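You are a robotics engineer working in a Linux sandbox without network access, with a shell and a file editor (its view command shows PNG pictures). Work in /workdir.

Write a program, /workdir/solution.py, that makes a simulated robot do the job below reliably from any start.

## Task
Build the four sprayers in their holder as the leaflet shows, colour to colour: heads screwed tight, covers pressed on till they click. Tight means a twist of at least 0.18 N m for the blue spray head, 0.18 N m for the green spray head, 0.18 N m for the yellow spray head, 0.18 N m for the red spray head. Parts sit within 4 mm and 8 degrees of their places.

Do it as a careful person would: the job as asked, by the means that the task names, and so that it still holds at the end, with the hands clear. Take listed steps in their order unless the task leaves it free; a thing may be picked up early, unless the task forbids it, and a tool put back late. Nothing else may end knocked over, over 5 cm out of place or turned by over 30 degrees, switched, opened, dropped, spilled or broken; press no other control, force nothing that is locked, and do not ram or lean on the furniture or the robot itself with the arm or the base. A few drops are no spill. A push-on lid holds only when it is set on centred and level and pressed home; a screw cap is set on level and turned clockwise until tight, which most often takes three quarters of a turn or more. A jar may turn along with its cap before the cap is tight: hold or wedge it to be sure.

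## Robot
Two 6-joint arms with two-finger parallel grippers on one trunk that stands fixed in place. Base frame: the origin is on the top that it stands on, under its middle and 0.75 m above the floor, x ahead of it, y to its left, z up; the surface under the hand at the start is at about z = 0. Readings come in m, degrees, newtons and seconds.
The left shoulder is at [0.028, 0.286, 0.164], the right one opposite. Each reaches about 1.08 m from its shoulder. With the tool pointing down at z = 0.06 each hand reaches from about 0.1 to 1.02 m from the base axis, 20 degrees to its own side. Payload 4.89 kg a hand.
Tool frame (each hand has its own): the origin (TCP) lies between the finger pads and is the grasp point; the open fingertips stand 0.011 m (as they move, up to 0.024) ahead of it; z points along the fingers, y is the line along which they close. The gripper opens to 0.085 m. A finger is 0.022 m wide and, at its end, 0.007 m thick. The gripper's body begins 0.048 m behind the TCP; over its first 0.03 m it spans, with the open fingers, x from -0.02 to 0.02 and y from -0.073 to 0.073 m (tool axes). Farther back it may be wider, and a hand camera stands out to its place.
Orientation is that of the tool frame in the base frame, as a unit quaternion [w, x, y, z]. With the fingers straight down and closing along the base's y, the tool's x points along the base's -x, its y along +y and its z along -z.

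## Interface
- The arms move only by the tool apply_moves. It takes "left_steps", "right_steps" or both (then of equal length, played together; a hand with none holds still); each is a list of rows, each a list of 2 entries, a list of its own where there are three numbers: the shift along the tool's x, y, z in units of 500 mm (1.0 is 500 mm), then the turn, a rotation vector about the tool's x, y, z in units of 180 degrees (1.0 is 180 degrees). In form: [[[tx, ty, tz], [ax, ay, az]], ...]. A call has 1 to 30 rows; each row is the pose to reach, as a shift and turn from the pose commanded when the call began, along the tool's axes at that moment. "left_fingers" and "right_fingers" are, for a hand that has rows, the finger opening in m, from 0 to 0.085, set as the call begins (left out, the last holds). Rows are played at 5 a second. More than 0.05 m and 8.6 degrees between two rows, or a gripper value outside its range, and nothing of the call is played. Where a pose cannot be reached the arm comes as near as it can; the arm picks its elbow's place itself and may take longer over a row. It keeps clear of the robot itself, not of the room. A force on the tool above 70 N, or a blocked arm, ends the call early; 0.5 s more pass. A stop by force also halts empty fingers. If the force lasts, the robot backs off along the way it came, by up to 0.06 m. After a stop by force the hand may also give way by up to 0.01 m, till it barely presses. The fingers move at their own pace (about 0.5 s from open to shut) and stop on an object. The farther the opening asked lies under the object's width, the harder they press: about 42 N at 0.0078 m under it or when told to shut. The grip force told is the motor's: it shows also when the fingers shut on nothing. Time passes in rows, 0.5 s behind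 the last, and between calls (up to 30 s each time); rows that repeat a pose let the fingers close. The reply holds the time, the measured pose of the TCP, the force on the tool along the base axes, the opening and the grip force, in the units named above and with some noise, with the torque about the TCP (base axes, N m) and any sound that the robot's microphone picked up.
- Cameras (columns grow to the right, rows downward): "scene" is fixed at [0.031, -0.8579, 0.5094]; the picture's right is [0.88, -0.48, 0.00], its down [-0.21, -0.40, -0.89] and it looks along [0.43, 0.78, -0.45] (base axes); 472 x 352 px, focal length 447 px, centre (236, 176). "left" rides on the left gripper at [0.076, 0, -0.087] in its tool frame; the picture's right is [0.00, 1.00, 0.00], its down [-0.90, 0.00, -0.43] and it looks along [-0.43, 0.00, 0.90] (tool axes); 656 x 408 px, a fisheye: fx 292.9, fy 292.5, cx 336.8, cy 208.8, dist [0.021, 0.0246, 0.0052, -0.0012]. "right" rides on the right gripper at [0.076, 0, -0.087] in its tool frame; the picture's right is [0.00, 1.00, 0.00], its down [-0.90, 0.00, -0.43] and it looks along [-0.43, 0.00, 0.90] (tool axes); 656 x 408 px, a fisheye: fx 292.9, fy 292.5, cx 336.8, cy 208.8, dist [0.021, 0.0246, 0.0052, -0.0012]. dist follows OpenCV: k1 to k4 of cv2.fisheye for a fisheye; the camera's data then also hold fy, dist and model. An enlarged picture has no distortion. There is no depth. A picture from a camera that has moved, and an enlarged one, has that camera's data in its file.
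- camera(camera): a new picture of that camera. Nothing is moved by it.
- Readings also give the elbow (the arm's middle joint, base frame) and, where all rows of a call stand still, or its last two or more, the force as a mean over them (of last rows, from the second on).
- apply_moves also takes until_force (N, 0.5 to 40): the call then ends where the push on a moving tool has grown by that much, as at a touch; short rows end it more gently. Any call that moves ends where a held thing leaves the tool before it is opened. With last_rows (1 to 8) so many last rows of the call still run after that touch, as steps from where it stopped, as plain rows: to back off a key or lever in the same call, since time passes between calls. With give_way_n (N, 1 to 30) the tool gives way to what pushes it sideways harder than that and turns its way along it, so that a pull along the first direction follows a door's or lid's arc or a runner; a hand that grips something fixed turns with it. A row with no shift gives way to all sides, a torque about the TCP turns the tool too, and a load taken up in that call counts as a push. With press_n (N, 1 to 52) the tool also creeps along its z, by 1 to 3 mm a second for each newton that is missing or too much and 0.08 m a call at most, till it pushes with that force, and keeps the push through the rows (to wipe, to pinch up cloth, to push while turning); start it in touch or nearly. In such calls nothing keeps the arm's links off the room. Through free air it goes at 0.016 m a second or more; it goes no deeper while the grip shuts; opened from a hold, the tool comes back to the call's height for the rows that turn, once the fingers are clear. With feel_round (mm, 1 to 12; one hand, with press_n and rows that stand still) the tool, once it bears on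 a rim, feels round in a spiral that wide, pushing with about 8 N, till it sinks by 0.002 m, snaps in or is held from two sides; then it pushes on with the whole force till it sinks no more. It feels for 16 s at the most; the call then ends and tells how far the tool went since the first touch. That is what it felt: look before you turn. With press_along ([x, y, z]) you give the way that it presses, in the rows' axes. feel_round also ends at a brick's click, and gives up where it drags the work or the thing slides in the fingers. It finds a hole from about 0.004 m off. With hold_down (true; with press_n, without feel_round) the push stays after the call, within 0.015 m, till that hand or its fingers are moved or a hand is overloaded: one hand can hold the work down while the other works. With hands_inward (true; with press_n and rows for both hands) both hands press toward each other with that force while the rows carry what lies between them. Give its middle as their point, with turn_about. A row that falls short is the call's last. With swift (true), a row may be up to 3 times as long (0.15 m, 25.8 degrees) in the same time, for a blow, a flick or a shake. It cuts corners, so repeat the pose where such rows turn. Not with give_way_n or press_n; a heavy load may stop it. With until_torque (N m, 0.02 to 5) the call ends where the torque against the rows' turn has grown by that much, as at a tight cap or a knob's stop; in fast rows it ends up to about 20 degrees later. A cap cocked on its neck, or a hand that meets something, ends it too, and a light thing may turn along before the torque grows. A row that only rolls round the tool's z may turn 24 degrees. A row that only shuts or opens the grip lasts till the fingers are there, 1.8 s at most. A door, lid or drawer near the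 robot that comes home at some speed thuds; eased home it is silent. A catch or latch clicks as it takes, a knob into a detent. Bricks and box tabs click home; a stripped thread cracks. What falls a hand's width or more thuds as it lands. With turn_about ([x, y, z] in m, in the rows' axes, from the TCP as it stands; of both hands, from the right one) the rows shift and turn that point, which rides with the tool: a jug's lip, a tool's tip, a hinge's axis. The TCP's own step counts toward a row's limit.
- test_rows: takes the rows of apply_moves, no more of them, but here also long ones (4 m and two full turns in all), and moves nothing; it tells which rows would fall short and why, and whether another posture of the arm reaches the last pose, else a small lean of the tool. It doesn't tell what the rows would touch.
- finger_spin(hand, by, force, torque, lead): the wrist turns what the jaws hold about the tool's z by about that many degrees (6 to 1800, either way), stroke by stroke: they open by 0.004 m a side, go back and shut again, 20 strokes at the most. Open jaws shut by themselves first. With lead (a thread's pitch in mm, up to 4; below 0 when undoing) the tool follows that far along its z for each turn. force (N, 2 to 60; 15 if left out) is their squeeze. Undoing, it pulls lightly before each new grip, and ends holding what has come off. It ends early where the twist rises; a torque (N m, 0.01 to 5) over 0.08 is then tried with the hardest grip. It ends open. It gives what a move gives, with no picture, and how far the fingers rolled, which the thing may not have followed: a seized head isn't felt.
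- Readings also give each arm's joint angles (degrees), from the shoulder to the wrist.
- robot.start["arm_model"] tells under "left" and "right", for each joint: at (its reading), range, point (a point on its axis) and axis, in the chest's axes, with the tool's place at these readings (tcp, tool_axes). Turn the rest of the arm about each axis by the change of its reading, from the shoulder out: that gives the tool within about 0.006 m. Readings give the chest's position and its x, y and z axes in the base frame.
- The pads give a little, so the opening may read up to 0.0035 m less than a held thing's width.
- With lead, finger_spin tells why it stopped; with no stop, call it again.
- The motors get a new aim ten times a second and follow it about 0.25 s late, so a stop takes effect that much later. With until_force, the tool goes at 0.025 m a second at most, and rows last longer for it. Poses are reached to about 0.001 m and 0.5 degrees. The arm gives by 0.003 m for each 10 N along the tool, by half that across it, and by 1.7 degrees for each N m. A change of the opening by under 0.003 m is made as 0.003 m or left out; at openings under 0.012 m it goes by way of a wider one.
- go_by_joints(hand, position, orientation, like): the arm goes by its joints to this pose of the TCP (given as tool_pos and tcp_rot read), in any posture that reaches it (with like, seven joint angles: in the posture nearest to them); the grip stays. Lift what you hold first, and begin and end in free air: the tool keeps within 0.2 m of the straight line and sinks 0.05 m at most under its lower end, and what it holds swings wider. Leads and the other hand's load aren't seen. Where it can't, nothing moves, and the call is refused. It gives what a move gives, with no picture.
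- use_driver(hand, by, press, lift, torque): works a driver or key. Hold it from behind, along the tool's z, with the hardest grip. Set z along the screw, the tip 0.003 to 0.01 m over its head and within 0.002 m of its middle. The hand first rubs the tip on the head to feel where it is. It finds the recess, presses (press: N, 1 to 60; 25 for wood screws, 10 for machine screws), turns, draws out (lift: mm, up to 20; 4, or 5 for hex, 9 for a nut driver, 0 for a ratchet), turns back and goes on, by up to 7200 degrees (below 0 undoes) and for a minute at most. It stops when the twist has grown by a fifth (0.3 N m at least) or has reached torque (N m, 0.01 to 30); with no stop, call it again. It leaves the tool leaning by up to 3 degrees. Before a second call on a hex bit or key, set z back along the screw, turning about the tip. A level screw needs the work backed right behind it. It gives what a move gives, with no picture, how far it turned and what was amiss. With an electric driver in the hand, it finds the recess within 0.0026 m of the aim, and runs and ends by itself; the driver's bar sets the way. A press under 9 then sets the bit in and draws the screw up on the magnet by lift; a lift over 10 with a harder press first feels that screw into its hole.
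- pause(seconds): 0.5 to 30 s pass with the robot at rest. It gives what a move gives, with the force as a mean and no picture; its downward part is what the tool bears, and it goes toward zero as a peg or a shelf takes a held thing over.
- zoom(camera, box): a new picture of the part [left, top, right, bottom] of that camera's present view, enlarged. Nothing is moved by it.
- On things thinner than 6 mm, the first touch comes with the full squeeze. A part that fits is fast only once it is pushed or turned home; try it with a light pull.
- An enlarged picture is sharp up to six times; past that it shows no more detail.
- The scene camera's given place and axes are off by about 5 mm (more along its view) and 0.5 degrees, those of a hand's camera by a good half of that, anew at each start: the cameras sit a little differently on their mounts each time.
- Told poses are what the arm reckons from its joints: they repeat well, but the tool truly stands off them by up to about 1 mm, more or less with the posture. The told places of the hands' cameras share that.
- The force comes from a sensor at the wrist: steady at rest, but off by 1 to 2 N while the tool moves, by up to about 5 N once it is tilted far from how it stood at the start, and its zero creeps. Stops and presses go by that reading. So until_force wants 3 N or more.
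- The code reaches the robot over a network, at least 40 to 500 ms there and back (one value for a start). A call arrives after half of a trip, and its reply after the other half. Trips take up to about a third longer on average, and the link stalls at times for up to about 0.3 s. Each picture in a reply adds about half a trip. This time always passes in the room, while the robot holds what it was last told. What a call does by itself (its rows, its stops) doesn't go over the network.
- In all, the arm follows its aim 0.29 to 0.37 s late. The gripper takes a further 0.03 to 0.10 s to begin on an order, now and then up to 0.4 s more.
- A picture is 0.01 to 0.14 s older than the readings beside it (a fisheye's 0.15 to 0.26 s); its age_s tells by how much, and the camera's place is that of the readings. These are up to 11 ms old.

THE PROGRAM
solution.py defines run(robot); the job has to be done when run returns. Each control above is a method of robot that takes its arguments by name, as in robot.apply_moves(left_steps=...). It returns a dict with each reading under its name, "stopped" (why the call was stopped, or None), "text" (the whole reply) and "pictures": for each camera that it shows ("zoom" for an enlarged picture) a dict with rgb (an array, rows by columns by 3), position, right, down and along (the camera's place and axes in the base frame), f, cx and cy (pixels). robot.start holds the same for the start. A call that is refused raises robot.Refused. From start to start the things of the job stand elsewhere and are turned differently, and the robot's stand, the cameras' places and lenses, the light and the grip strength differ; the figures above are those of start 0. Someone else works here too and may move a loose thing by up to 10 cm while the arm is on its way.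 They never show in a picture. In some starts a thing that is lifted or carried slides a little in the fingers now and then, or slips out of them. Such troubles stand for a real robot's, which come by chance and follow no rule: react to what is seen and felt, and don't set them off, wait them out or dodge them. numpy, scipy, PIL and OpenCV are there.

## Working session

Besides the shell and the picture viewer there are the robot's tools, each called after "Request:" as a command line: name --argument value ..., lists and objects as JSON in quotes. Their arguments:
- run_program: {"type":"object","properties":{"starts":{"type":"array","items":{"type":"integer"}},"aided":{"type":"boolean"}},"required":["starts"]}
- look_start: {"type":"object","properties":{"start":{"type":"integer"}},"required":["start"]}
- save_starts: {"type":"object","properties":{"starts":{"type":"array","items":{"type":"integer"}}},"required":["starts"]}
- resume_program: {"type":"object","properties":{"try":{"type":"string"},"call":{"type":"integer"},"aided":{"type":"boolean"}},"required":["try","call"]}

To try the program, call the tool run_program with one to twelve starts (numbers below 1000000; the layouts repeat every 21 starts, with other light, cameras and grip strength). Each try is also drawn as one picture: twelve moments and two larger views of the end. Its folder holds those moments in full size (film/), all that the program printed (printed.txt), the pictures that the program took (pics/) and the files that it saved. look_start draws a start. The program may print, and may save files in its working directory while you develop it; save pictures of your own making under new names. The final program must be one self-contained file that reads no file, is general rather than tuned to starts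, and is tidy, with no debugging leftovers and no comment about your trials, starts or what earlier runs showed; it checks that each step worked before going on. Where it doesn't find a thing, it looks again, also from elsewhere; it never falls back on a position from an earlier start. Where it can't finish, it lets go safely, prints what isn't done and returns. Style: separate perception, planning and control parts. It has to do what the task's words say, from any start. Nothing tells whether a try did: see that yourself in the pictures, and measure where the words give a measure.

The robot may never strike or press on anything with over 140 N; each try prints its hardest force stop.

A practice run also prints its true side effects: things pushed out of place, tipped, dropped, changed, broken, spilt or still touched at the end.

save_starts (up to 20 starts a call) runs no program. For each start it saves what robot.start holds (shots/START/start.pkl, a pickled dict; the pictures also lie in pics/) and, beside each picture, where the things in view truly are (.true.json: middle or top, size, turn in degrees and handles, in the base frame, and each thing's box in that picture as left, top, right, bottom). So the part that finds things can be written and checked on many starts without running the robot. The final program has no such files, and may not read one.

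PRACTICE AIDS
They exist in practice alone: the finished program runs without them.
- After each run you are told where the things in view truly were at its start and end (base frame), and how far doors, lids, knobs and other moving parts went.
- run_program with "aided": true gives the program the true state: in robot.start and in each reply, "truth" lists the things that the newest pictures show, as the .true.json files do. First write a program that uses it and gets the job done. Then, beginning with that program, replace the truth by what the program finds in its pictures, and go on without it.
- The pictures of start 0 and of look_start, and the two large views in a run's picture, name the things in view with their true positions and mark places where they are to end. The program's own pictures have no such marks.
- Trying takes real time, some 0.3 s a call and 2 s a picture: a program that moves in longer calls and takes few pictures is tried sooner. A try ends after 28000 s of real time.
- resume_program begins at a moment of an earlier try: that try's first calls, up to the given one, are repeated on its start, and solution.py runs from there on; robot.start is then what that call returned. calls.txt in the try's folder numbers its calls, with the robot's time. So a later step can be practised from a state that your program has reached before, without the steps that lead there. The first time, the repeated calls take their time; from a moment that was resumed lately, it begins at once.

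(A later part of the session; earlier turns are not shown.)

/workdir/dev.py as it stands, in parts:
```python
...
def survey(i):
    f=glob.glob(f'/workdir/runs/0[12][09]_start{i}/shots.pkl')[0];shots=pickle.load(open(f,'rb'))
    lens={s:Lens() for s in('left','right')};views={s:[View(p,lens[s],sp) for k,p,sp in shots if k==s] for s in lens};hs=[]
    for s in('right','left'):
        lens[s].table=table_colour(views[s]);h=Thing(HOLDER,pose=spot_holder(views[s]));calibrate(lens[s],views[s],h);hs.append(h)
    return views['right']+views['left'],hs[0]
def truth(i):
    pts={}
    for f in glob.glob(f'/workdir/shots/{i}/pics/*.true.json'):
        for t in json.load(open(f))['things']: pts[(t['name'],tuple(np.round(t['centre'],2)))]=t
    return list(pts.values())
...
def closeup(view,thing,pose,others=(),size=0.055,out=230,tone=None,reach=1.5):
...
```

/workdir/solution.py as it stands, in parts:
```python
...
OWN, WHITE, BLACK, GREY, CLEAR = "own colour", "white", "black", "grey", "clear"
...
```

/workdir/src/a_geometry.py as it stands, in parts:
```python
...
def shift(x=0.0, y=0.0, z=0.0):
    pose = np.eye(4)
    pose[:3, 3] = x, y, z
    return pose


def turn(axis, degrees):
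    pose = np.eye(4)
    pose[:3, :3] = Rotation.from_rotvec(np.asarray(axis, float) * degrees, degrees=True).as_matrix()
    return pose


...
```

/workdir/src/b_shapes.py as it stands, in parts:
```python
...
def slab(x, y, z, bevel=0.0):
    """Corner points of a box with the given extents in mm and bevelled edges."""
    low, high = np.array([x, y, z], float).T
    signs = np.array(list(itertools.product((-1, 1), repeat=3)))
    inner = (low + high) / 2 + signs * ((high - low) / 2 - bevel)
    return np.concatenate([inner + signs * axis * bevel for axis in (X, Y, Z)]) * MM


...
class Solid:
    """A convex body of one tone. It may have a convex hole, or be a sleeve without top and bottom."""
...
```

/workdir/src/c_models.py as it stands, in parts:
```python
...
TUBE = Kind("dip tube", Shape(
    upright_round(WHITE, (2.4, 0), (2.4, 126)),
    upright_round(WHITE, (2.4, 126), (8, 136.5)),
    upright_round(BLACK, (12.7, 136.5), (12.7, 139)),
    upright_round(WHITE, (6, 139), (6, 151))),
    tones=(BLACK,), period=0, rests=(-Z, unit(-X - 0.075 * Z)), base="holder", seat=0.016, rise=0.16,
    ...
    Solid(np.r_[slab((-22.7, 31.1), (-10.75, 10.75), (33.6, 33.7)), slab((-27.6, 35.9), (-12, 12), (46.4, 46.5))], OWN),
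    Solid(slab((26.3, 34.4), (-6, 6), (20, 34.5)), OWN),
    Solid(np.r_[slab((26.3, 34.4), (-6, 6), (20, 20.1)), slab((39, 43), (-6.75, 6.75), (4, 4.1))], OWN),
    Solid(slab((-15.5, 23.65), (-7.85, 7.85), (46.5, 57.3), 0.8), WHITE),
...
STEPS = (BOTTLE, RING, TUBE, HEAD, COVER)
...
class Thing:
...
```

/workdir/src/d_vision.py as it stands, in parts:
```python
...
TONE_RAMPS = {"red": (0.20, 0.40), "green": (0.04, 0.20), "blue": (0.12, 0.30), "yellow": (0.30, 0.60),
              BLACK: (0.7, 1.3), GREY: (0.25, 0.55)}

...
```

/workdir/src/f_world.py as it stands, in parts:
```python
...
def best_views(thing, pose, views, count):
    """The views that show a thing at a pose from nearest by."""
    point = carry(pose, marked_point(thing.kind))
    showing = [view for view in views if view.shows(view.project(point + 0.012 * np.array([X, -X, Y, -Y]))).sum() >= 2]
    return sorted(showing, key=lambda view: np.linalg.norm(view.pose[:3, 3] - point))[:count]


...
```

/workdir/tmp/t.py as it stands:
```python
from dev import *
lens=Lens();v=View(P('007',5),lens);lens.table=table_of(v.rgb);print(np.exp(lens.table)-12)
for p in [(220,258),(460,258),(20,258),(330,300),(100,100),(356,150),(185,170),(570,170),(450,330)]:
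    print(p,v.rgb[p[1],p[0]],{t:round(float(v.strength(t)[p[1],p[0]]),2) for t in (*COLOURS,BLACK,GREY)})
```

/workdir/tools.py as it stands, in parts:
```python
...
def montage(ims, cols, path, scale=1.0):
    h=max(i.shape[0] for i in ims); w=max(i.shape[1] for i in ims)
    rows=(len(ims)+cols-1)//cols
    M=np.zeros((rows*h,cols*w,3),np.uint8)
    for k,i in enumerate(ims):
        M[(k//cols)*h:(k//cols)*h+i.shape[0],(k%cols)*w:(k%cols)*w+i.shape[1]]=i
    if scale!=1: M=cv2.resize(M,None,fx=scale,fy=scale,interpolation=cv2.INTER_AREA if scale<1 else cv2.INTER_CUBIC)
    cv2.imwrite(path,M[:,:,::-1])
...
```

```bash
cd /workdir && cat src/e_fit.py src/f_world.py
```

```text
def outlines_of(thing, pose, views, others, reach):
    """The thing's outlines at a pose, matched to the pictures."""
    shape = thing.kind.shape
    centre = carry(pose, shape.centre)
    outlines = []
    for view in views:
        eye = view.pose[:3, 3]
        sight = unit(centre - eye)
        near = [other for other in others if other is not thing and other.pose is not None
                and np.linalg.norm(np.cross(other.centre - eye, sight)) < other.kind.shape.radius + shape.radius]
        outlines += [Outline(view, shape, pose, tone, near).match(pose, reach) for tone in thing.tones]
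    return [outline for outline in outlines if len(outline.points)]


def evidence(outline, pose, reach):
    """Slopes and errors of an outline's matches, scaled by how far they can be trusted."""
    errors = outline.errors(pose)
    noise = 0.15 * MM + 0.5 / outline.scale
    weights = outline.found * tukey(errors, reach + 2 * noise) * min(1, 40 / len(errors))
    trust = np.sqrt(weights) / noise
    return outline.slopes(pose) * trust[:, None], errors * trust


def agreement(outline, pose):
    """How many points of an outline the picture bears out."""
    return int((outline.found & (np.abs(outline.errors(pose)) < 0.7 * MM + 1 / outline.scale)).sum())


def leeway(shifts, turns):
    """How far a fit may be expected to move a pose: shifts in mm and turns in degrees."""
    return np.r_[np.multiply(shifts, MM), np.radians(turns)]


Fit = namedtuple("Fit", "pose agreed expected")


def fit(thing, pose, views, others, pivot, spread, reaches):
    """Fits a thing's outline to the pictures by moving it, within the spread, in the axes of the pivot."""
    first, moved, outlines = pose, np.zeros(6), []
    for reach in np.multiply(reaches, MM):
        outlines = outlines_of(thing, pose, views, others, reach)
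        for narrowing in (1.5, 0.8, 0.5) if outlines else ():
            slopes, errors = map(np.concatenate, zip(*(evidence(o, pose, narrowing * reach) for o in outlines)))
            slopes = slopes @ adjoint(inverse(pose) @ nudged(pivot, moved))
            moved += np.linalg.solve(slopes.T @ slopes + np.diag(spread ** -2), slopes.T @ errors - moved / spread ** 2)
            pose = nudged(pivot, moved) @ inverse(pivot) @ first
    agreed, expected = np.zeros((2, len(views)), int)
    for outline in outlines:
        agreed[views.index(outline.view)] += agreement(outline, pose)
        expected[views.index(outline.view)] += len(outline.points)
    return Fit(pose, agreed, expected)


def table_colour(views):
    """The usual colour of the middle of the table in some views of one camera."""
    grid = np.stack(np.meshgrid(np.linspace(0.1, 0.42, 30), np.linspace(-0.4, 0.4, 60), 0), -1).reshape(-1, 3)
    samples = []
    for view in views:
        pixels = view.project(grid)
        column, row = pixels[view.shows(pixels)].astype(int).T
        samples.append(log_colour(view.rgb[row, column]))
    samples = np.concatenate(samples)
    return np.median(samples[samples[:, 1] > np.percentile(samples[:, 1], 40)], axis=0)


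def spot_holder(views):
    """A rough pose of the holder from patches that lie as its colour strips do, or None."""
    guesses = []
    for view in views:
        marks = [(k, view.on_level(middle, 0.039)) for k, colour in enumerate(COLOURS)
                 for middle, _ in patches(view.mask(colour), 100)]
        for (i, a), (j, b) in itertools.combinations(marks, 2):
            if i < j and abs(np.linalg.norm(b - a) - (j - i) * POCKET_PITCH) < 6 * MM:
                pose = shift(*a) @ turn(Z, np.degrees(np.arctan2(*(b - a)[1::-1])))
                guesses.append(pose @ shift(*-HOLDER.shape.solids[2 + i].centre))
    ends = np.array([carry(pose, [0.2 * X, -0.2 * X]) for pose in guesses])
    votes = [(np.linalg.norm(ends - pair, axis=2).max(1) < 0.015).sum() for pair in ends]
    return guesses[np.argmax(votes)] if max(votes, default=0) >= 5 else None


def calibrate(lens, views, holder, others=()):
    """Finds how a camera truly sits on its hand, together with the holder's pose, from the colour strips."""
    spread = np.r_[leeway((4, 4, 4), (0.6, 0.6, 0.6)), leeway((50, 50, 0.01), (0.001, 0.001, 10))]
    for reach in np.array([9, 6, 3, 1.5, 1.5]) * MM:
        outlines = outlines_of(holder, holder.pose, views, others, reach)
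        for narrowing in (1.5, 0.8, 0.5):
            rows, errors = [], []
            for outline in outlines:
                slopes, error = evidence(outline, holder.pose, narrowing * reach)
                rows.append(np.c_[-slopes @ adjoint(inverse(holder.pose) @ outline.view.pose), slopes])
                errors.append(error)
            rows, errors = np.concatenate(rows), np.concatenate(errors)
            moved = np.r_[lens.correction[:3, 3], np.radians(rotation_vector(lens.correction)), np.zeros(6)]
            step = np.linalg.solve(rows.T @ rows + np.diag(spread ** -2), rows.T @ errors - moved / spread ** 2)
            lens.correction, holder.pose = nudged(lens.correction, step[:6]), nudged(holder.pose, step[6:])
    return sum(agreement(outline, holder.pose) for outline in outlines) / sum(len(outline.points) for outline in outlines)


def paint(canvas, view, shape, pose, tone, corner=(0, 0), scale=1.0):
    """Draws where a shape shows a tone; the canvas begins at a corner of the view and has its own scale."""
    eye = carry(inverse(pose), view.pose[:3, 3])

    def polygon(points):
        return cv2.convexHull((((view.project(carry(pose, points)) - corner + 0.5) * scale - 0.5) * 16).astype(np.float32))

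    def fill(outline, value):
        if outline is not None:
            cv2.fillConvexPoly(canvas, np.clip(outline, -1e5, 1e5).astype(np.int32), value, shift=4)

    for solid in sorted(shape.opaque, key=lambda solid: -np.linalg.norm(solid.centre - eye)):
        corners = solid.hull.corners
        fill(polygon(corners), int(solid.tone == tone or (solid.tone == OWN and tone in COLOURS)))
        if solid.sleeve and abs(eye[2] - solid.centre[2]) > solid.half[2]:
            fill(polygon(corners[(corners[:, 2] > solid.centre[2]) == (eye[2] > solid.centre[2])]), 0)
        if solid.hole is not None:
            upper = solid.hole.corners[:, 2] > solid.centre[2]
            fill(cv2.intersectConvexConvex(polygon(solid.hole.corners[upper]), polygon(solid.hole.corners[~upper]))[1], 0)
    return canvas


def disc(radius):
    return cv2.getStructuringElement(cv2.MORPH_ELLIPSE, (2 * int(radius) + 1,) * 2)


def marked_point(kind):
    """The middle of the solids by which a kind is seen."""
    corners = np.concatenate([solid.hull.corners for solid in kind.shape.solids if solid.tone in kind.tones])
    return (corners.min(0) + corners.max(0)) / 2


def guesses(thing, view, pixel, count=3):
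    """The rest poses in which a thing best explains the patch at a pixel, each with its score."""
    kind, tone, mark = thing.kind, thing.tones[0], marked_point(thing.kind)
    point = view.on_level(pixel, 0.03)
    size = max(np.linalg.norm(solid.hull.corners - mark, axis=1).max() for solid in kind.shape.solids if solid.tone in kind.tones)
    radius = np.linalg.norm(view.project(point + size * unit(np.cross(X, point - view.pose[:3, 3]))) - pixel)
    scale, half, slack = min(1.0, 26 / radius), 50, 22
    corner = pixel - (half + slack) / scale
    warp = np.c_[np.eye(2) * scale, (0.5 - corner) * scale - 0.5]
    seen = membership(tone, view.strength(tone)) * view.open
    seen = cv2.warpAffine(cv2.GaussianBlur(seen, (0, 0), 0.4 / scale), warp, (2 * (half + slack),) * 2)
    reach = int(min(slack, 0.8 * radius * scale))
    seen = seen[slack - reach:len(seen) - slack + reach, slack - reach:len(seen) - slack + reach]
    scored = []
    for rank, down in enumerate(kind.rests):
        period = (kind.period or 1) if abs(down[2]) > 0.99 else 180 if kind in (BOTTLE, COVER) else 360
        for yaw in np.arange(0, period, 12):
            pose = resting(kind.shape, down, yaw, 0.008 if kind is TUBE and rank == 0 else 0.0)
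            height = carry(pose, mark)[2]
            placed = shift(*view.on_level(pixel, height) - carry(pose, mark)) @ pose
            inside = paint(np.zeros((2 * half,) * 2, np.uint8), view, kind.shape, placed, tone, corner + slack / scale, scale)
            if inside.sum() < 6:
                continue
            rim = cv2.dilate(inside, disc(3)) - inside
            scores = cv2.matchTemplate(seen, (inside / inside.sum() - rim / rim.sum()).astype(np.float32), cv2.TM_CCORR)
            _, score, _, place = cv2.minMaxLoc(scores)
            moved = view.on_level(pixel + (np.array(place) - reach) / scale, height) - carry(pose, mark)
            scored.append((score - 0.02 * bool(rank), shift(*moved) @ pose))
    best = []
    for score, pose in sorted(scored, key=lambda entry: -entry[0]):
        if len(best) < count and score > 0.3 and all(misfit(kind, pose, other)[1] > 30 for _, other in best):
            best.append((score, pose))
    return best


def nearest_twin(kind, pose, reference):
    """The pose, out of those in which a kind looks the same, that is nearest to a reference."""
    if kind in (RING, COVER) and pose[:3, 2] @ reference[:3, 2] < 0:
        pose = pose @ shift(z=2 * kind.shape.centre[2]) @ turn(X, 180)
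    offset = heading(inverse(pose) @ reference)
    return pose @ turn(Z, offset - (wrapped(offset, kind.period) if kind.period else 0))


def misfit(kind, pose, reference):
    """Distance and angle between two poses of a kind."""
    mark = shift(*marked_point(kind))
    return separation(nearest_twin(kind, pose, reference) @ mark, reference @ mark)


def share(result):
    return result.agreed.sum() / max(result.expected.sum(), 1)


def support(result):
    """How well the pictures bear a fit out: about one for each view that agrees fully."""
    shares = result.agreed / (result.expected + 12)
    return float(np.maximum(2 * shares - 1, -0.35)[result.expected > 25].sum())


def best_views(thing, pose, views, count):
    """The views that show a thing at a pose from nearest by."""
    point = carry(pose, marked_point(thing.kind))
    showing = [view for view in views if view.shows(view.project(point + 0.012 * np.array([X, -X, Y, -Y]))).sum() >= 2]
    return sorted(showing, key=lambda view: np.linalg.norm(view.pose[:3, 3] - point))[:count]


def settle(thing, pose, views, others, reaches=(7, 3.5, 1.5)):
    """Fits a thing that lies about: flat on the table or on a plate, unless leaning fits clearly better."""
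    kind = thing.kind
    pivot = shift(*carry(pose, marked_point(kind)))
    flat = fit(thing, pose, views, others, pivot, leeway((10, 10, 2), (0.03, 0.03, 15)), reaches)
    if 0.3 < share(flat) < 0.93 and kind.pinches and len(views) > 1:
        leaning = fit(thing, flat.pose, views, others, pivot, leeway((10, 10, 6), (10, 10, 15)), (6, *reaches[-2:]))
        if share(leaning) > share(flat) + 0.06:
            return leaning
    foot = carry(flat.pose, kind.shape.corners)[:, 2].min()
    level = 0.008 if foot > 0.004 else 0.0
    if abs(foot - level) > 0.003:
        return flat
    return fit(thing, shift(z=level - foot) @ flat.pose, views, others, pivot,
               leeway((10, 10, 0.01), (0.01, 0.01, 15)), reaches[-1:])


class World:
    """What is known of the things on the table."""

    def __init__(self):
        self.holder, self.rack, self.stand, self.leaflet = map(Thing, (HOLDER, RACK, STAND, LEAFLET))
        self.parts = [Thing(kind, "" if kind is TUBE else colour) for kind in STEPS for colour in COLOURS]
        self.wall = 0.53   # no part of an arm may go farther to the left

    @property
    def known(self):
        return [thing for thing in (self.holder, self.rack, self.stand, self.leaflet, *self.parts) if thing.pose is not None]

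    def unexplained(self, view, tone):
        """Patches of a tone over the table that no known thing accounts for."""
        covered = np.zeros(view.open.shape, np.uint8)
        for thing in self.known:
            drawn = WHITE if thing.kind is LEAFLET else tone
            if (drawn in thing.tones or drawn in thing.kind.shape.tones) and view.faces(thing.centre):
                covered |= paint(np.zeros_like(covered), view, thing.kind.shape, thing.pose, drawn)
        mask = cv2.morphologyEx(view.mask(tone).astype(np.uint8), cv2.MORPH_CLOSE, disc(1)) > cv2.dilate(covered, disc(3))
        found = []
        for pixel, area in patches(mask):
            point = view.on_level(pixel, 0.14 if tone == BLACK else 0.02)
            sight = point - view.pose[:3, 3]
            size = area * (sight @ view.pose[:3, 2]) ** 3 / np.linalg.norm(sight) / view.focal.prod()
            least, most = {GREY: (4000, 40000), BLACK: (120, 900)}.get(tone, (120, 5000))
            if -0.12 < point[0] < 0.76 and -0.72 < point[1] < self.wall + 0.03 and least < size / MM ** 2 < most:
                found.append((pixel, point, size))
        return found

    def detect(self, views, wanted):
        """Looks for the wanted things among the unexplained patches and notes where they are."""
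        for tone in dict.fromkeys(thing.tones[0] for thing in wanted):
            tried, finds = [], []
            while missing := {thing.kind: thing for thing in wanted if thing.pose is None and thing.tones[0] == tone}:
                seeds = [(size / np.linalg.norm(point - view.pose[:3, 3]) ** 2, view, pixel) for view in views
                         for pixel, point, size in self.unexplained(view, tone)
                         if not any(view is old and np.linalg.norm(pixel - place) < 8 for old, place in tried)]
                sure = False
                for _, view, pixel in sorted(seeds, key=lambda seed: -seed[0])[:40 - len(tried)]:
                    tried.append((view, pixel))
                    find = self._explain(missing.values(), view, pixel, views)
                    finds += [find] if find else []
                    if sure := bool(find) and support(find[1]) > 1.2 and share(find[1]) > 0.8:
                        break
                finds = [(kind, result) for kind, result in finds if kind in missing and self._vacant(kind, result.pose)]
                if not finds:
                    break
                kind, result = finds[-1] if sure else max(finds, key=lambda find: support(find[1]))
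                missing[kind].pose = result.pose

    def _explain(self, things, seed_view, pixel, views):
        """The kind and fit that best explain a patch, or None."""
        ranked = sorted(((score, thing, pose) for thing in things for score, pose in guesses(thing, seed_view, pixel)),
                        key=lambda entry: -entry[0])
        finds = []
        for score, thing, pose in ranked[:5]:
            if score > ranked[0][0] - 0.2:
                result = settle(thing, pose, best_views(thing, pose, views, 5), self.known)
                if support(result) > 0.6 and share(result) > 0.6 and (result.agreed > 15).sum() >= 2:
                    finds.append((thing.kind, result))
                    if share(result) > 0.93:
                        break
        return max(finds, key=lambda find: share(find[1]), default=None)

    def _vacant(self, kind, pose):
        mark = carry(pose, marked_point(kind))
        return all(np.linalg.norm(carry(thing.pose, marked_point(thing.kind)) - mark) > 0.018
                   for thing in self.parts if thing.pose is not None)

    def find_leaflet(self, views):
        """Finds the leaflet behind the holder by its print."""
        def on_sheet(lines):
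            points = np.concatenate([np.linspace((0, -a, z), (0, -b, z), (b - a) // 16) for a, b, z in lines])
            return carry(LEAFLET_LEAN, points * MM)

        ink, paper = on_sheet(LEAFLET_INK), on_sheet(LEAFLET_PAPER)
        best = shift(*self.holder.pose[:3, 3] + 0.18 * X)
        for step, count in ((0.008, 15), (0.002, 3)):
            steps = np.arange(-count, count + 1) * step
            poses = np.array([best @ shift(x, y) @ turn(Z, yaw) for yaw in np.arange(-5, 6) * step * 250
                              for x in steps[np.abs(steps) < 0.06] for y in steps])
            totals, counts = np.zeros((2, 2, len(poses)))
            for view in views:
                if view.shows(view.project(carry(best, paper))).mean() > 0.4:
                    for k, points in enumerate((ink, paper)):
                        pixels = view.project(points @ np.swapaxes(poses[:, :3, :3], 1, 2) + poses[:, None, :3, 3])
                        shown = view.shows(pixels)
                        totals[k] += (view.sample(PRINT, pixels) * shown).sum(1)
                        counts[k] += shown.sum(1)
            contrast = np.subtract(*totals / (counts + 10))
            best = poses[contrast.argmax()]
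        self.leaflet.pose = best if contrast.max() > 0.2 else None

    def find_wall(self, views):
        """Finds the left edge of the table, along which the wall runs."""
        across = self.holder.pose[1, 3] + np.arange(0.42, 0.9, 0.003)
        grid = np.stack(np.meshgrid(np.linspace(0.15, 0.6, 24), across, 0), -1)[:, :, 0]
        grey, counts = np.zeros((2, len(across)))
        for view in views:
            pixels = view.project(grid)
            shown = view.shows(pixels)
            grey += (membership(GREY, view.sample(GREY, pixels)) * shown).sum(1)
            counts += shown.sum(1)
        beyond = (grey > 0.5 * counts) | (counts < 10)
        self.wall = max(self.wall, across[np.argmax(beyond) if beyond.any() else -1] + 0.012)
```

```bash
cd /workdir && cat src/g_planning.py src/h_control.py exp/survey.py dev.py build.py tools.py
```

```text
# ======================================================================
# Planning
# ======================================================================

# An obstacle: a box about the origin of its pose, with rounded upright edges, grown by pad.
Box = namedtuple("Box", "pose half corner pad", defaults=(0.0, 0.0))

FAR = 0.04          # gaps wider than this are not told apart
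TRAVEL_GAP = 0.025  # kept from everything on the way from place to place
LINK_GAP = 0.012    # kept between the arm's links and everything


def block(x, y, z, pad=0.0, frame=np.eye(4)):
    low, high = np.array([x, y, z], float).T
    return Box(frame @ shift(*(low + high) / 2), (high - low) / 2, 0.0, pad)


def boxes_of(shape, pose):
    return [Box(pose @ shift(*solid.centre), solid.half, solid.corner) for solid in shape.solids]


def boxes_round(spheres, pad=0.0):
    return [Box(shift(*sphere[:3]), np.zeros(3), 0.0, sphere[3] + pad) for sphere in spheres]


MAST = [Box(shift(z=0.05), np.array([0.053, 0.053, 0.05]), 0.053, 0.002),
        block((-0.12, 0.088), (-0.03, 0.03), (0.07, 0.105), 0.004),
        block((-0.02, 0.02), (-0.02, 0.02), (0, 0.9), 0.015, shift(z=0.1) @ turn(Y, -14)),
        block((-0.3, -0.05), (-0.08, 0.08), (0.8, 1.0))]


def room(world):
    """The furniture, and the space that is left alone because it is not looked into."""
    boxes = [*MAST, block((-2, 2), (world.wall, 2), (-1, 2)), block((-2, -0.3), (-2, 2), (-1, 2)),
             block((-2, 2), (-2, -0.72), (-1, 0.38))]
    foot = world.leaflet.pose
    if foot is None:
        return boxes + [block((0.45, 2), (-2, 2), (-1, 0.27))]
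    across = (-0.212, 0.212)
    return boxes + [block((0, 0.1), across, (0, 0.312), 0.004, foot @ LEAFLET_LEAN),
                    block((0, 0.2), across, (0, 0.004), 0.002, foot),
                    block((0.2, 2), (-2, 2), (-1, 0.28), 0.0, foot)]


class Obstacles:
    def __init__(self, boxes):
        poses, self.half, self.corner, self.pad = map(np.array, zip(*boxes))
        self.axes, self.centres = poses[:, :3, :3], poses[:, :3, 3]
        self.extent = np.einsum("bij,bj->bi", np.abs(self.axes), self.half) + self.pad[:, None] + FAR

    def gap(self, spheres):
        """The least distance from each set of spheres (sets x spheres x 4) to any box, at most FAR."""
        centres, radii = spheres[..., :3], spheres[..., 3:]
        low, high = (centres - radii).min(1)[:, None], (centres + radii).max(1)[:, None]
        sets, box = np.nonzero(np.all((low < self.centres + self.extent) & (high > self.centres - self.extent), -1))
        beyond = np.abs((centres[sets] - self.centres[box, None]) @ self.axes[box]) - self.half[box, None]
        corner = self.corner[box, None]
        level = self._outside(beyond[..., 0] + corner, beyond[..., 1] + corner) - corner
        distance = (self._outside(level, beyond[..., 2]) - radii[sets, :, 0]).min(1) - self.pad[box]
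        gaps = np.full(len(spheres), FAR)
        np.minimum.at(gaps, sets, distance)
        return gaps

    @staticmethod
    def _outside(a, b):
        return np.hypot(np.maximum(a, 0), np.maximum(b, 0)) + np.minimum(np.maximum(a, b), 0)


def sphere_gap(a, b):
    """The least distance between two sets of spheres, for each of their leading rows."""
    squares = (a[..., :3] ** 2).sum(-1)[..., None] + (b[..., :3] ** 2).sum(-1)[..., None, :]
    distance = np.sqrt(np.maximum(squares - 2 * a[..., :3] @ np.swapaxes(b[..., :3], -1, -2), 0))
    return (distance - a[..., 3, None] - b[..., None, :, 3]).min((-1, -2))


@lru_cache(maxsize=None)
def skin(kind):
    """Small spheres that cover a part."""
    points = np.concatenate([np.linspace(*solid.hull.edges[:2], 12).reshape(-1, 3) for solid in kind.shape.solids])
    points = points[np.unique(np.round(points / 0.014), axis=0, return_index=True)[1]]
    return np.c_[points, np.full(len(points), 3 * MM)]


def hand_with(opening, kind=None, held=None):
    """The hand as spheres, with a part that it holds at the given pose in the tool frame."""
    hand = hand_spheres(round(opening, 3))
    return hand if kind is None else np.concatenate([hand, carry_spheres(held, skin(kind))])


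class Space:
    """Where one arm can be and go among some obstacles."""

    def __init__(self, linkage, boxes):
        self.linkage, self.obstacles = linkage, Obstacles(boxes)

    def gaps(self, joints, hand, table_pad=0.0):
        """The hand's distance from the nearest thing for each row of joint angles; below zero if a link is too near."""
        upper, fore, wrist = self.linkage.spheres(joints)
        hand = carry_spheres(self.linkage.pose(joints), hand)
        links = np.min([self.obstacles.gap(part) for part in (upper[:, 3:], fore, wrist)], axis=0)
        links = np.min([links, wrist[..., 2].min(1) - 0.06, sphere_gap(wrist, upper),
                        sphere_gap(hand, np.concatenate([upper, fore], 1))], axis=0) - LINK_GAP
        gaps = np.minimum(self.obstacles.gap(hand), (hand[..., 2] - hand[..., 3]).min(1) - table_pad)
        return np.where(links < 0, np.minimum(links, gaps), gaps)

    def along(self, poses, hand, table_pad=0.0):
        """The least gap along a run of tool poses; minus infinity if the arm cannot follow it."""
        joints = self.linkage.solve(poses)
        if not np.all(np.abs(np.diff(joints, axis=0, prepend=joints[:1])) < 40):
            return -np.inf
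        return self.gaps(joints, hand, table_pad).min()

    def route(self, start, goal, hand):
        """Joint angles to pass through in straight lines from start to goal, or None."""
        ends = np.array([start, goal])
        points, allowed = self.linkage.pose(ends)[:, :3, 3], self.gaps(ends, hand) - 2 * MM

        def free(joints):
            away = np.linalg.norm(self.linkage.pose(joints)[:, None, :3, 3] - points, axis=2)
            needed = np.minimum((allowed + 0.2 * np.maximum(away - 0.02, 0)).min(1), TRAVEL_GAP)
            return self.gaps(joints, hand) >= needed

        def passable(a, b):
            return free(np.linspace(a, b, int(np.abs(a - b).max() / 1.5) + 2)).all()

        if passable(start, goal):
            return [start, goal]
        nodes = self._waypoints(ends)
        nodes = np.concatenate([ends, nodes[free(nodes)]])
        cost = np.linalg.norm((nodes[:, None] - nodes) * [1, 1.5, 1, 0.4, 0.4, 0.2], axis=2) + 15
        known = set()
        for _ in range(400):
            previous = dijkstra(cost, indices=1, return_predecessors=True)[1]
            if previous[0] < 0:
                break
            path = [0]
            while path[-1] != 1:
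                path.append(previous[path[-1]])
            for a, b in zip(path, path[1:]):
                if (a, b) not in known and not passable(nodes[a], nodes[b]):
                    cost[a, b] = cost[b, a] = 0
                    break
                known.add((a, b))
            else:
                return list(nodes[path])
        return None

    def _waypoints(self, ends):
        """Postures worth passing through: above both ends, and with the fingers down over the table."""
        poses = [shift(z=rise) @ pose for pose in self.linkage.pose(ends) for rise in (0.05, 0.12, 0.22)]
        poses += [pointing_down(x, y, z) for x in (0.2, 0.33, 0.46) for y in np.linspace(-0.45, 0.45, 7) for z in (0.3, 0.45)]
        nodes = self.linkage.solve(poses)
        nodes[6:, 5] = ends[:, 5].mean()
        return nodes[np.isfinite(nodes[:, 0])]


def tool_path(linkage, corners):
    """Tool poses, each within one row of the last, along straight lines through joint space."""
    poses = []
    for a, b in zip(corners, corners[1:]):
        fine = linkage.pose(np.linspace(a, b, 41))
        steps = np.array([separation(p, q) for p, q in zip(fine, fine[1:])]) / [0.04, 7.5]
        rows = np.r_[0, np.cumsum(np.maximum(steps.max(1), np.abs(a - b).max() / 40 / 10) + 1e-6)]
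        shares = np.interp(np.linspace(0, rows[-1], int(rows[-1]) + 2)[1:], rows, np.linspace(0, 1, 41))
        poses += [*linkage.pose(a + shares[:, None] * (b - a)), fine[-1]]
    return poses


# Postures in which an arm can wait out of the other one's way.
RESTS = np.array([[pan, lift, bend, lift + bend, 90, 0] for pan in range(-90, 151, 15)
                  for lift, bend in ((0, 85), (-20, 85), (-30, 115), (-5, 50))], float)


# ======================================================================
# Control
# ======================================================================

class Trouble(Exception):
    """A step did not go as planned."""


class Link:
    """The robot, with its latest readings."""

    def __init__(self, robot):
        self.robot, self.readings = robot, dict(robot.start)

    def call(self, control, **arguments):
        try:
            reply = getattr(self.robot, control)(**arguments)
        except self.robot.Refused as refusal:
            raise Trouble(f"{control} was refused: {refusal}") from None
        self.readings.update(reply)
        return reply


class Arm:
    """Moves one arm through given tool poses and takes pictures with its camera."""

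    CAMERA = shift(0.076, 0, -0.087) @ turn(Y, -25.5) @ turn(Z, 90)
    FOCAL, MIDDLE, SIZE = 293, np.array([336, 208]), np.array([656, 408])

    def __init__(self, link, side):
        self.link, self.side = link, side
        self.linkage, self.lens = Linkage(side, link.readings), Lens()
        self.load = None   # the part in the fingers
        self.held = None   # its pose in the tool frame

    def reading(self, name):
        return np.array(self.link.readings[f"{self.side}_{name}"], float)

    @property
    def pose(self):
        pose = shift(*self.reading("tool_pos"))
        pose[:3, :3] = Rotation.from_quat(np.roll(self.reading("tcp_rot"), -1)).as_matrix()
        return pose

    @property
    def joints(self):
        return np.delete(self.reading("joint angles"), 2)

    @property
    def opening(self):
        return float(np.clip(self.reading("gripper_width"), 0, 0.085))

    @property
    def hand(self):
        return hand_with(self.opening, self.load and self.load.kind, self.held)

    @property
    def spheres(self):
        return self.linkage.all_spheres(self.joints, round(self.opening, 3))

    def play(self, poses, fingers=None, **options):
        """Goes through the poses, one a row, and tells why the robot stopped early, or None."""
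        poses = list(poses)
        while poses:
            back, rows = inverse(self.pose), []
            while poses and len(rows) < 30 and separation(self.pose, poses[0])[1] < 170:
                step = back @ poses.pop(0)
                rows.append([(step[:3, 3] / 0.5).tolist(), (rotation_vector(step) / 180).tolist()])
            arguments = {f"{self.side}_steps": rows, **options}
            if fingers is not None:
                arguments[f"{self.side}_fingers"] = float(fingers)
            stopped = self.link.call("apply_moves", **arguments)["stopped"]
            if stopped:
                return stopped
        return None

    def move(self, poses, fingers=None):
        """Goes through the poses in free air."""
        stopped = self.play(poses, fingers)
        distance, angle = separation(self.pose, poses[-1])
        if stopped or distance > 0.012 or angle > 4:
            raise Trouble(f"the {self.side} arm did not arrive: {stopped or 'it fell short'}")

    def line(self, target, step=0.035, fingers=None, settle=0):
        self.move(straight(self.pose, target, step) + [target] * settle, fingers)

    def zoom_box(self, point, field):
        """The box of the camera's picture that shows a field of view (degrees) round a point."""
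        x, y, z = carry(inverse(self.pose @ self.CAMERA), point)
        middle = self.MIDDLE + self.FOCAL * np.arctan2(np.hypot(x, y), z) * unit(np.array([x, y]))
        half = self.FOCAL * np.radians(field) / 2 * self.SIZE / self.SIZE[0]
        middle = np.clip(middle, half + 1, self.SIZE - half - 1)
        return [*(middle - half).tolist(), *(middle + half).tolist()]
import pickle,time
POSES=((0.44,-0.08,90,0),(0.45,-0.32,0,0),(0.38,-0.24,-90,-8),(0.36,-0.27,-155,-12))
class W: wall=0.53;leaflet=None
def run(robot):
    link=Link(robot);arms={s:Arm(link,s) for s in('right','left')};w=W()
    sp=arms['left'].spheres;w.wall=max(0.53,(sp[:,1]+sp[:,3]).max())
    shots=[]
    def go(a,goal):
        o=[b for b in arms.values() if b is not a][0]
        S=Space(a.linkage,room(w)+[block((0.2,2),(-0.33,0.33),(0,0.16))]+boxes_round(o.spheres,0.02))
        if not S.gaps(goal[None],a.hand)[0]>0.01: print('skip');return
        r=S.route(a.joints,goal,a.hand)
        if r is None: raise Trouble('no route')
        p=tool_path(a.linkage,r);a.move(p+p[-1:])
    def shot(a,pt,field=58):
        pic=link.call('zoom',camera=a.side,box=a.zoom_box(pt,field))['pictures']['zoom']
        sp=np.concatenate([b.spheres for b in arms.values()])
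        shots.append((a.side,pic,sp));return View(pic,a.lens,sp)
    for a in arms.values(): a.line(shift(z=0.45-a.pose[2,3])@a.pose)
    rest=np.array([0,-10,80,70,90,0.])
    go(arms['left'],rest)
    for a in arms.values():
        s=a.linkage.mirror[1];views=[]
        for x,y,yaw,pitch in POSES:
            go(a,a.linkage.solve(pointing_down(x,y*s,0.42,yaw*s)@turn(Y,pitch)))
            for side in(-1,1): views.append(shot(a,carry(a.pose,(0.02,0.27*side,0.45))))
        a.lens.table=table_colour(views)
        h=Thing(HOLDER,pose=spot_holder(views))
        print(np.r_[calibrate(a.lens,views,h),h.pose[:2,3]/MM,heading(h.pose),a.lens.correction[:3,3]/MM,rotation_vector(a.lens.correction)].round(2).tolist())
        for yaw in(-90,90):
            p=carry(h.pose,(-0.05,0,0.23));T=pointing_down(*p,yaw*s)@shift(-0.04,0,0)
            go(a,a.linkage.solve(T));views.append(shot(a,carry(h.pose,(-0.05,-0.03,0.04)),66))
        print(np.r_[calibrate(a.lens,views,h),h.pose[:2,3]/MM,heading(h.pose),a.lens.correction[:3,3]/MM,rotation_vector(a.lens.correction)].round(2).tolist())
        if a.side=='right': go(a,rest)
    pickle.dump(shots,open('shots.pkl','wb'))
import glob,os,json,pickle,sys,time
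for _f in sorted(glob.glob('/workdir/src/*.py')): exec(compile(open(_f).read(),_f,'exec'))
from tools import montage,loadpic,P,plane_view
np.set_printoptions(precision=4,suppress=True,linewidth=200)
def table_of(rgb):
    l=log_colour(rgb).reshape(-1,3);d=l[:,0]-l[:,2];k=(l[:,1]>np.percentile(l[:,1],45))&(d<0.6)
    k&=d>np.percentile(d[k],40)
    return np.median(l[k],0)
def draw(view,outs,pose,scale=1,im=None):
    im=cv2.resize(view.rgb,None,fx=scale,fy=scale,interpolation=cv2.INTER_CUBIC) if im is None else im
    for o in outs:
        px=view.project(carry(pose,o.points))
        for p,t,f in zip(px,o.target,o.found):
            c=lambda a:tuple(((a+0.5)*scale*16-8).astype(int).tolist())
            cv2.circle(im,c(p),16,(255,0,255) if f else (255,255,255),-1,cv2.LINE_AA,4)
            if f: cv2.line(im,c(p),c(t),(0,255,255),1,cv2.LINE_AA,4)
    return im
def pv(v,o,u,w,ur,vr,res,**k):
    p=dict(rgb=v.rgb,position=v.pose[:3,3],right=v.pose[:3,0],down=v.pose[:3,1],along=v.pose[:3,2],f=v.focal[0],cx=v.middle[0],cy=v.middle[1])
    return plane_view(p,o,u,w,ur,vr,res,**k)
def survey(i):
    f=glob.glob(f'/workdir/runs/0[12][09]_start{i}/shots.pkl')[0];shots=pickle.load(open(f,'rb'))
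    lens={s:Lens() for s in('left','right')};views={s:[View(p,lens[s],sp) for k,p,sp in shots if k==s] for s in lens};hs=[]
    for s in('right','left'):
        lens[s].table=table_colour(views[s]);h=Thing(HOLDER,pose=spot_holder(views[s]));calibrate(lens[s],views[s],h);hs.append(h)
    return views['right']+views['left'],hs[0]
def truth(i):
    pts={}
    for f in glob.glob(f'/workdir/shots/{i}/pics/*.true.json'):
        for t in json.load(open(f))['things']: pts[(t['name'],tuple(np.round(t['centre'],2)))]=t
    return list(pts.values())
SETS=[0,1,2,3,4,7,8,9,13,14,19]
def world_of(i,fresh=False):
    f=f'/workdir/tmp/world{i}.pkl'
    w=World()
    if not fresh and os.path.exists(f):
        d=pickle.load(open(f,'rb'));w.wall=d['wall']
        for t,p in zip((w.holder,w.rack,w.stand,w.leaflet,*w.parts),d['poses']): t.pose=p
        return w,None
    views,w.holder=survey(i);w.find_leaflet(views);w.find_wall(views);w.detect(views,[w.stand,w.rack,*w.parts])
    pickle.dump(dict(wall=w.wall,poses=[t.pose for t in (w.holder,w.rack,w.stand,w.leaflet,*w.parts)]),open(f,'wb'))
    return w,views
def tilt(p): return angle_between(p[:3,2],Z)
def compare(w,tr):
    out=[]
    for t in w.parts:
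        if t.pose is None: out.append(f'{t}: MISSING');continue
        c=[x for x in tr if x['name'].split()[-1]==t.kind.name.split()[-1] and x['name'].startswith(t.colour)]
        if not c:
            if tilt(t.pose)>1 or t.pose[2,3]>0.001: out.append(f'{t}: ? {t.centre.round(3)} tilt {tilt(t.pose):.0f} z {t.pose[2,3]*1000:.0f}')
            continue
        x=min(c,key=lambda x:np.linalg.norm(t.centre-x['centre']));e=(t.centre-x['centre'])*1000
        dy=wrapped(heading(t.pose)-x['yaw'],t.kind.period) if t.kind.period else 0
        if np.abs(e).max()>1.8 or abs(dy)>2.5 or abs(tilt(t.pose)-x['tilt'])>2: out.append(f'{t}: err {e.round(1)} yaw {dy:.0f} tilt {tilt(t.pose):.0f}/{x["tilt"]}')
    return out
def crop(view,point,size=0.07,out=220):
    c=view.project(point);r=np.linalg.norm(view.project(point+size*unit(np.cross(X,point-view.pose[:3,3])))-c)
    return c,r
def closeup(view,thing,pose,others=(),size=0.055,out=230,tone=None,reach=1.5):
    pt=carry(pose,marked_point(thing.kind));c,r=crop(view,pt,size);s=out/(2*r);M=np.c_[np.eye(2)*s,(0.5-(c-r))*s-0.5]
    im=cv2.warpAffine(view.rgb,M,(out,out),flags=cv2.INTER_CUBIC)
    im=np.clip(im.astype(float)*(190/np.exp(view.lens.table).mean()),0,255).astype(np.uint8)
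    tone=tone or thing.tones[0];st=view.strength(tone)
    m=cv2.warpAffine(np.clip((st+0.2)/1.2*255,0,255).astype(np.uint8),M,(out,out),flags=cv2.INTER_LINEAR);m=np.dstack([m]*3)
    mm=cv2.warpAffine(membership(tone,st)*view.open,M,(out,out))>0.5;m[mm,2]//=2
    for o in outlines_of(thing,pose,[view],others,reach*MM):
        px=view.project(carry(pose,o.points));ok=o.found&(np.abs(o.errors(pose))<0.7*MM+1/o.scale)
        for p,k in zip(px,ok):
            q=tuple(((M[:,:2]@p+M[:,2])*16).astype(int).tolist());cv2.circle(m,q,16,(0,200,255) if k else (255,0,0),-1,cv2.LINE_AA,4)
    return np.vstack([im,m])
import glob,sys
src=''.join(open(f).read() for f in sorted(glob.glob('/workdir/src/*.py')))
for extra in sys.argv[1:]: src+='\n\n'+open(extra).read()
open('/workdir/solution.py','w').write(src)
print(len(src.splitlines()),'lines')
import pickle, json, numpy as np, cv2, glob, os
def start(i): return pickle.load(open(f'/workdir/shots/{i}/start.pkl','rb'))
def montage(ims, cols, path, scale=1.0):
    h=max(i.shape[0] for i in ims); w=max(i.shape[1] for i in ims)
    rows=(len(ims)+cols-1)//cols
    M=np.zeros((rows*h,cols*w,3),np.uint8)
    for k,i in enumerate(ims):
        M[(k//cols)*h:(k//cols)*h+i.shape[0],(k%cols)*w:(k%cols)*w+i.shape[1]]=i
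    if scale!=1: M=cv2.resize(M,None,fx=scale,fy=scale,interpolation=cv2.INTER_AREA if scale<1 else cv2.INTER_CUBIC)
    cv2.imwrite(path,M[:,:,::-1])
def project(p,X):
    X=np.asarray(X,float)-p['position']
    x=X@p['right'];y=X@p['down'];z=X@p['along']
    if p.get('model')=='fisheye':
        r=np.hypot(x,y);th=np.arctan2(r,z);k=p['dist'];t2=th*th
        s=th*(1+t2*(k[0]+t2*(k[1]+t2*(k[2]+t2*k[3]))))/np.maximum(r,1e-9)
        return np.stack([p['cx']+p['f']*x*s,p['cy']+p['fy']*y*s],-1)
    z=np.maximum(z,1e-6)
    return np.stack([p['cx']+p['f']*x/z,p['cy']+p['f']*y/z],-1)
def ortho(p,xr,yr,z=0,res=0.002):
    xs=np.arange(xr[1],xr[0],-res);ys=np.arange(yr[1],yr[0],-res)
    X=np.stack(np.broadcast_arrays(xs[:,None],ys[None,:],z),-1)
    uv=project(p,X).astype(np.float32)
    return cv2.remap(p['rgb'],uv[...,0],uv[...,1],cv2.INTER_CUBIC)
def loadpic(path):
    p=json.load(open(path.replace('.png','.json')))
    p={k:(np.array(v) if isinstance(v,list) else v) for k,v in p.items()}
    p['rgb']=cv2.imread(path)[:,:,::-1].copy();return p
def plane_view(p,o,u,v,ur,vr,res,grid=0.01,lab=0.02):
    """picture on the plane o+a*u+b*v; a to the right, b upward"""
    a=np.arange(ur[0],ur[1],res);b=np.arange(vr[1],vr[0],-res)
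    X=np.array(o)+a[None,:,None]*np.array(u)+b[:,None,None]*np.array(v)
    uv=project(p,X).astype(np.float32)
    im=cv2.remap(p['rgb'],uv[...,0],uv[...,1],cv2.INTER_CUBIC);ov=im.copy()
    for t in np.arange(np.ceil(ur[0]/grid)*grid,ur[1],grid):
        x=int(round((t-ur[0])/res));cv2.line(ov,(x,0),(x,im.shape[0]),(255,0,255),1)
    for t in np.arange(np.ceil(vr[0]/grid)*grid,vr[1],grid):
        y=int(round((vr[1]-t)/res));cv2.line(ov,(0,y),(im.shape[1],y),(255,0,255),1)
    im=cv2.addWeighted(im,0.75,ov,0.25,0)
    for t in np.arange(np.ceil(ur[0]/lab)*lab,ur[1],lab): cv2.putText(im,'%d'%round(t*1000),(int((t-ur[0])/res),12),0,0.4,(255,0,255))
    for t in np.arange(np.ceil(vr[0]/lab)*lab,vr[1],lab): cv2.putText(im,'%d'%round(t*1000),(0,int((vr[1]-t)/res)),0,0.4,(255,0,255))
    return im
def P(run,n): return loadpic(glob.glob(f'/workdir/runs/{run}*/pics/{n:03d}_*.png')[0])
```

View /workdir/start0/pics/000_scene.png

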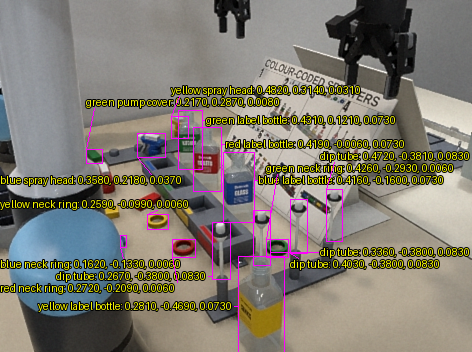

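```bash
cd /workdir && cat t.py; ls; ls tmp | head -50; ls runs; python -c "
import json
d=json.load(open('shots/4/pics/000_scene.true.json'))
print(d.keys())
for t in d['things']: print(t)
"
```

```text
from dev import *
ims=[]
def tp(i,name):
    x=[x for x in truth(i) if x['name']==name][0];k=[k for k in STEPS if k.name.split()[-1]==name.split()[-1]][0]
    return Thing(k,name.split()[0] if k is not TUBE else ''),shift(*x['centre'])@turn(Z,x['yaw'])@shift(*-k.shape.centre)
for i,names in ((13,('dip tube','blue spray head')),(0,('green pump cover',)),(4,('blue label bottle',))):
    views,h=survey(i)
    for n in names:
        t,p=tp(i,n);vs=best_views(t,p,views,4)
        ims+=[closeup(v,t,p,size=0.03 if 'tube' in n else 0.055) for v in vs]
montage(ims,8,'tmp/a.png')
build.py
dev.py
exp
kin0.py
m_holder.py
pics
runs
shots
solution.py
src
start0
t.py
tmp
tools.py
a.png
b.png
c.png
cal18.pkl
o1.txt
o2.txt
t.py
truth.txt
world0.pkl
world1.pkl
world13.pkl
world14.pkl
world19.pkl
world2.pkl
world3.pkl
world4.pkl
world7.pkl
world8.pkl
world9.pkl
002_start1
003_start9
004_start9
005_start17
006_start15
006_start18
006_start4
007_start18
008_start18
009_start18
010_start18
011_start18
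012_start18
013_start18
014_start18
015_start18
016_start18
017_start18
018_start4
018_start9
019_start9
020_start0
020_start1
020_start13
020_start14
020_start19
020_start2
020_start3
020_start4
020_start7
020_start8
dict_keys(['time_s', 'things'])
{'name': 'blue label bottle', 'centre': [0.446, -0.218, 0.073], 'size': [0.056, 0.044, 0.146], 'yaw': -88.0, 'tilt': 0, 'foot_top_z': [0.0, 0.146], 'box': [266, 188, 280, 221]}
{'name': 'blue neck ring', 'centre': [0.099, 0.035, 0.006], 'size': [0.042, 0.04, 0.011], 'yaw': 131.0, 'tilt': 0, 'foot_top_z': [0.0, 0.011]}
{'name': 'dip tube', 'centre': [0.267, -0.33, 0.083], 'size': [0.026, 0.026, 0.151], 'yaw': -90.0, 'tilt': 1, 'foot_top_z': [0.008, 0.159], 'box': [247, 206, 253, 227]}
{'name': 'green label bottle', 'centre': [0.46, -0.068, 0.073], 'size': [0.056, 0.044, 0.146], 'yaw': 92.0, 'tilt': 0, 'foot_top_z': [0.0, 0.146], 'box': [253, 175, 266, 206]}
{'name': 'green neck ring', 'centre': [0.165, -0.29, 0.006], 'size': [0.042, 0.04, 0.011], 'yaw': -61.0, 'tilt': 0, 'foot_top_z': [0.0, 0.011]}
{'name': 'dip tube', 'centre': [0.336, -0.33, 0.083], 'size': [0.026, 0.026, 0.151], 'yaw': -90.0, 'tilt': 0, 'foot_top_z': [0.008, 0.159], 'box': [262, 202, 268, 223]}
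{'name': 'yellow label bottle', 'centre': [0.352, -0.429, 0.073], 'size': [0.056, 0.044, 0.146], 'yaw': 77.0, 'tilt': 0, 'foot_top_z': [0.0, 0.146], 'box': [273, 213, 287, 249]}
{'name': 'yellow neck ring', 'centre': [0.162, -0.222, 0.006], 'size': [0.042, 0.04, 0.011], 'yaw': 91.0, 'tilt': 0, 'foot_top_z': [0.0, 0.011]}
{'name': 'dip tube', 'centre': [0.403, -0.33, 0.083], 'size': [0.026, 0.026, 0.151], 'yaw': -90.0, 'tilt': 1, 'foot_top_z': [0.008, 0.159], 'box': [276, 199, 282, 216]}
{'name': 'red label bottle', 'centre': [0.566, -0.299, 0.073], 'size': [0.056, 0.044, 0.146], 'yaw': 161.0, 'tilt': 0, 'foot_top_z': [0.0, 0.146], 'box': [298, 190, 313, 222]}
{'name': 'red neck ring', 'centre': [0.235, -0.061, 0.006], 'size': [0.042, 0.04, 0.011], 'yaw': -123.0, 'tilt': 0, 'foot_top_z': [0.0, 0.011]}
{'name': 'dip tube', 'centre': [0.472, -0.331, 0.083], 'size': [0.026, 0.026, 0.151], 'yaw': -90.0, 'tilt': 0, 'foot_top_z': [0.008, 0.159], 'box': [290, 195, 296, 216]}
{'name': 'blue spray head', 'centre': [0.531, 0.401, 0.029], 'size': [0.08, 0.033, 0.058], 'yaw': 12.0, 'tilt': 0, 'foot_top_z': [0.0, 0.058], 'box': [223, 157, 236, 168]}
{'name': 'blue pump cover', 'centre': [0.252, 0.051, 0.008], 'size': [0.062, 0.027, 0.016], 'yaw': 33.0, 'tilt': 0, 'foot_top_z': [0.0, 0.016], 'box': [209, 197, 215, 203]}
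{'name': 'green spray head', 'centre': [0.185, 0.282, 0.015], 'size': [0.08, 0.033, 0.058], 'yaw': 99.0, 'tilt': 100, 'foot_top_z': [-0.006, 0.037], 'box': [172, 179, 182, 190]}
{'name': 'green pump cover', 'centre': [0.435, 0.052, 0.008], 'size': [0.062, 0.027, 0.016], 'yaw': 88.0, 'tilt': 0, 'foot_top_z': [0.0, 0.016], 'box': [238, 189, 248, 198]}
```

```bash
cd /workdir && python - <<'E'
import re
p='src/c_models.py';s=open(p).read()
s=s.replace("""    Solid(slab((26.3, 34.4), (-6, 6), (20, 34.5)), OWN),
    Solid(np.r_[slab((26.3, 34.4), (-6, 6), (20, 20.1)), slab((39, 43), (-6.75, 6.75), (4, 4.1))], OWN),""","""    Solid(slab((26.3, 34.4), (-6, 6), (20, 33.6)), WHITE),
    Solid(np.r_[slab((26.3, 34.4), (-6, 6), (20, 20.1)), slab((39, 43), (-6.75, 6.75), (4, 4.1))], WHITE),""")
open(p,'w').write(s)
p='src/d_vision.py';s=open(p).read()
s=s.replace("BLACK: (0.7, 1.3)","BLACK: (0.45, 0.9)")
open(p,'w').write(s)
E
cat > t.py <<'E'
from dev import *
ims=[]
def tp(i,name):
    x=[x for x in truth(i) if x['name']==name][0];k=[k for k in STEPS if k.name.split()[-1]==name.split()[-1]][0]
    return Thing(k,name.split()[0] if k is not TUBE else ''),shift(*x['centre'])@turn(Z,x['yaw'])@shift(*-k.shape.centre)
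for i,names in ((13,('dip tube','blue spray head')),(0,('green pump cover','yellow spray head')),(4,('blue label bottle','blue pump cover'))):
    views,h=survey(i)
    for n in names:
        t,p=tp(i,n);vs=best_views(t,p,views,4)
        ims+=[closeup(v,t,p,size=0.03 if 'tube' in n else 0.055,out=190) for v in vs]+[np.zeros((380,190,3),np.uint8)]*(4-len(vs))
montage(ims,8,'tmp/a.png')
E
python t.py
```

```text
(no output)
```

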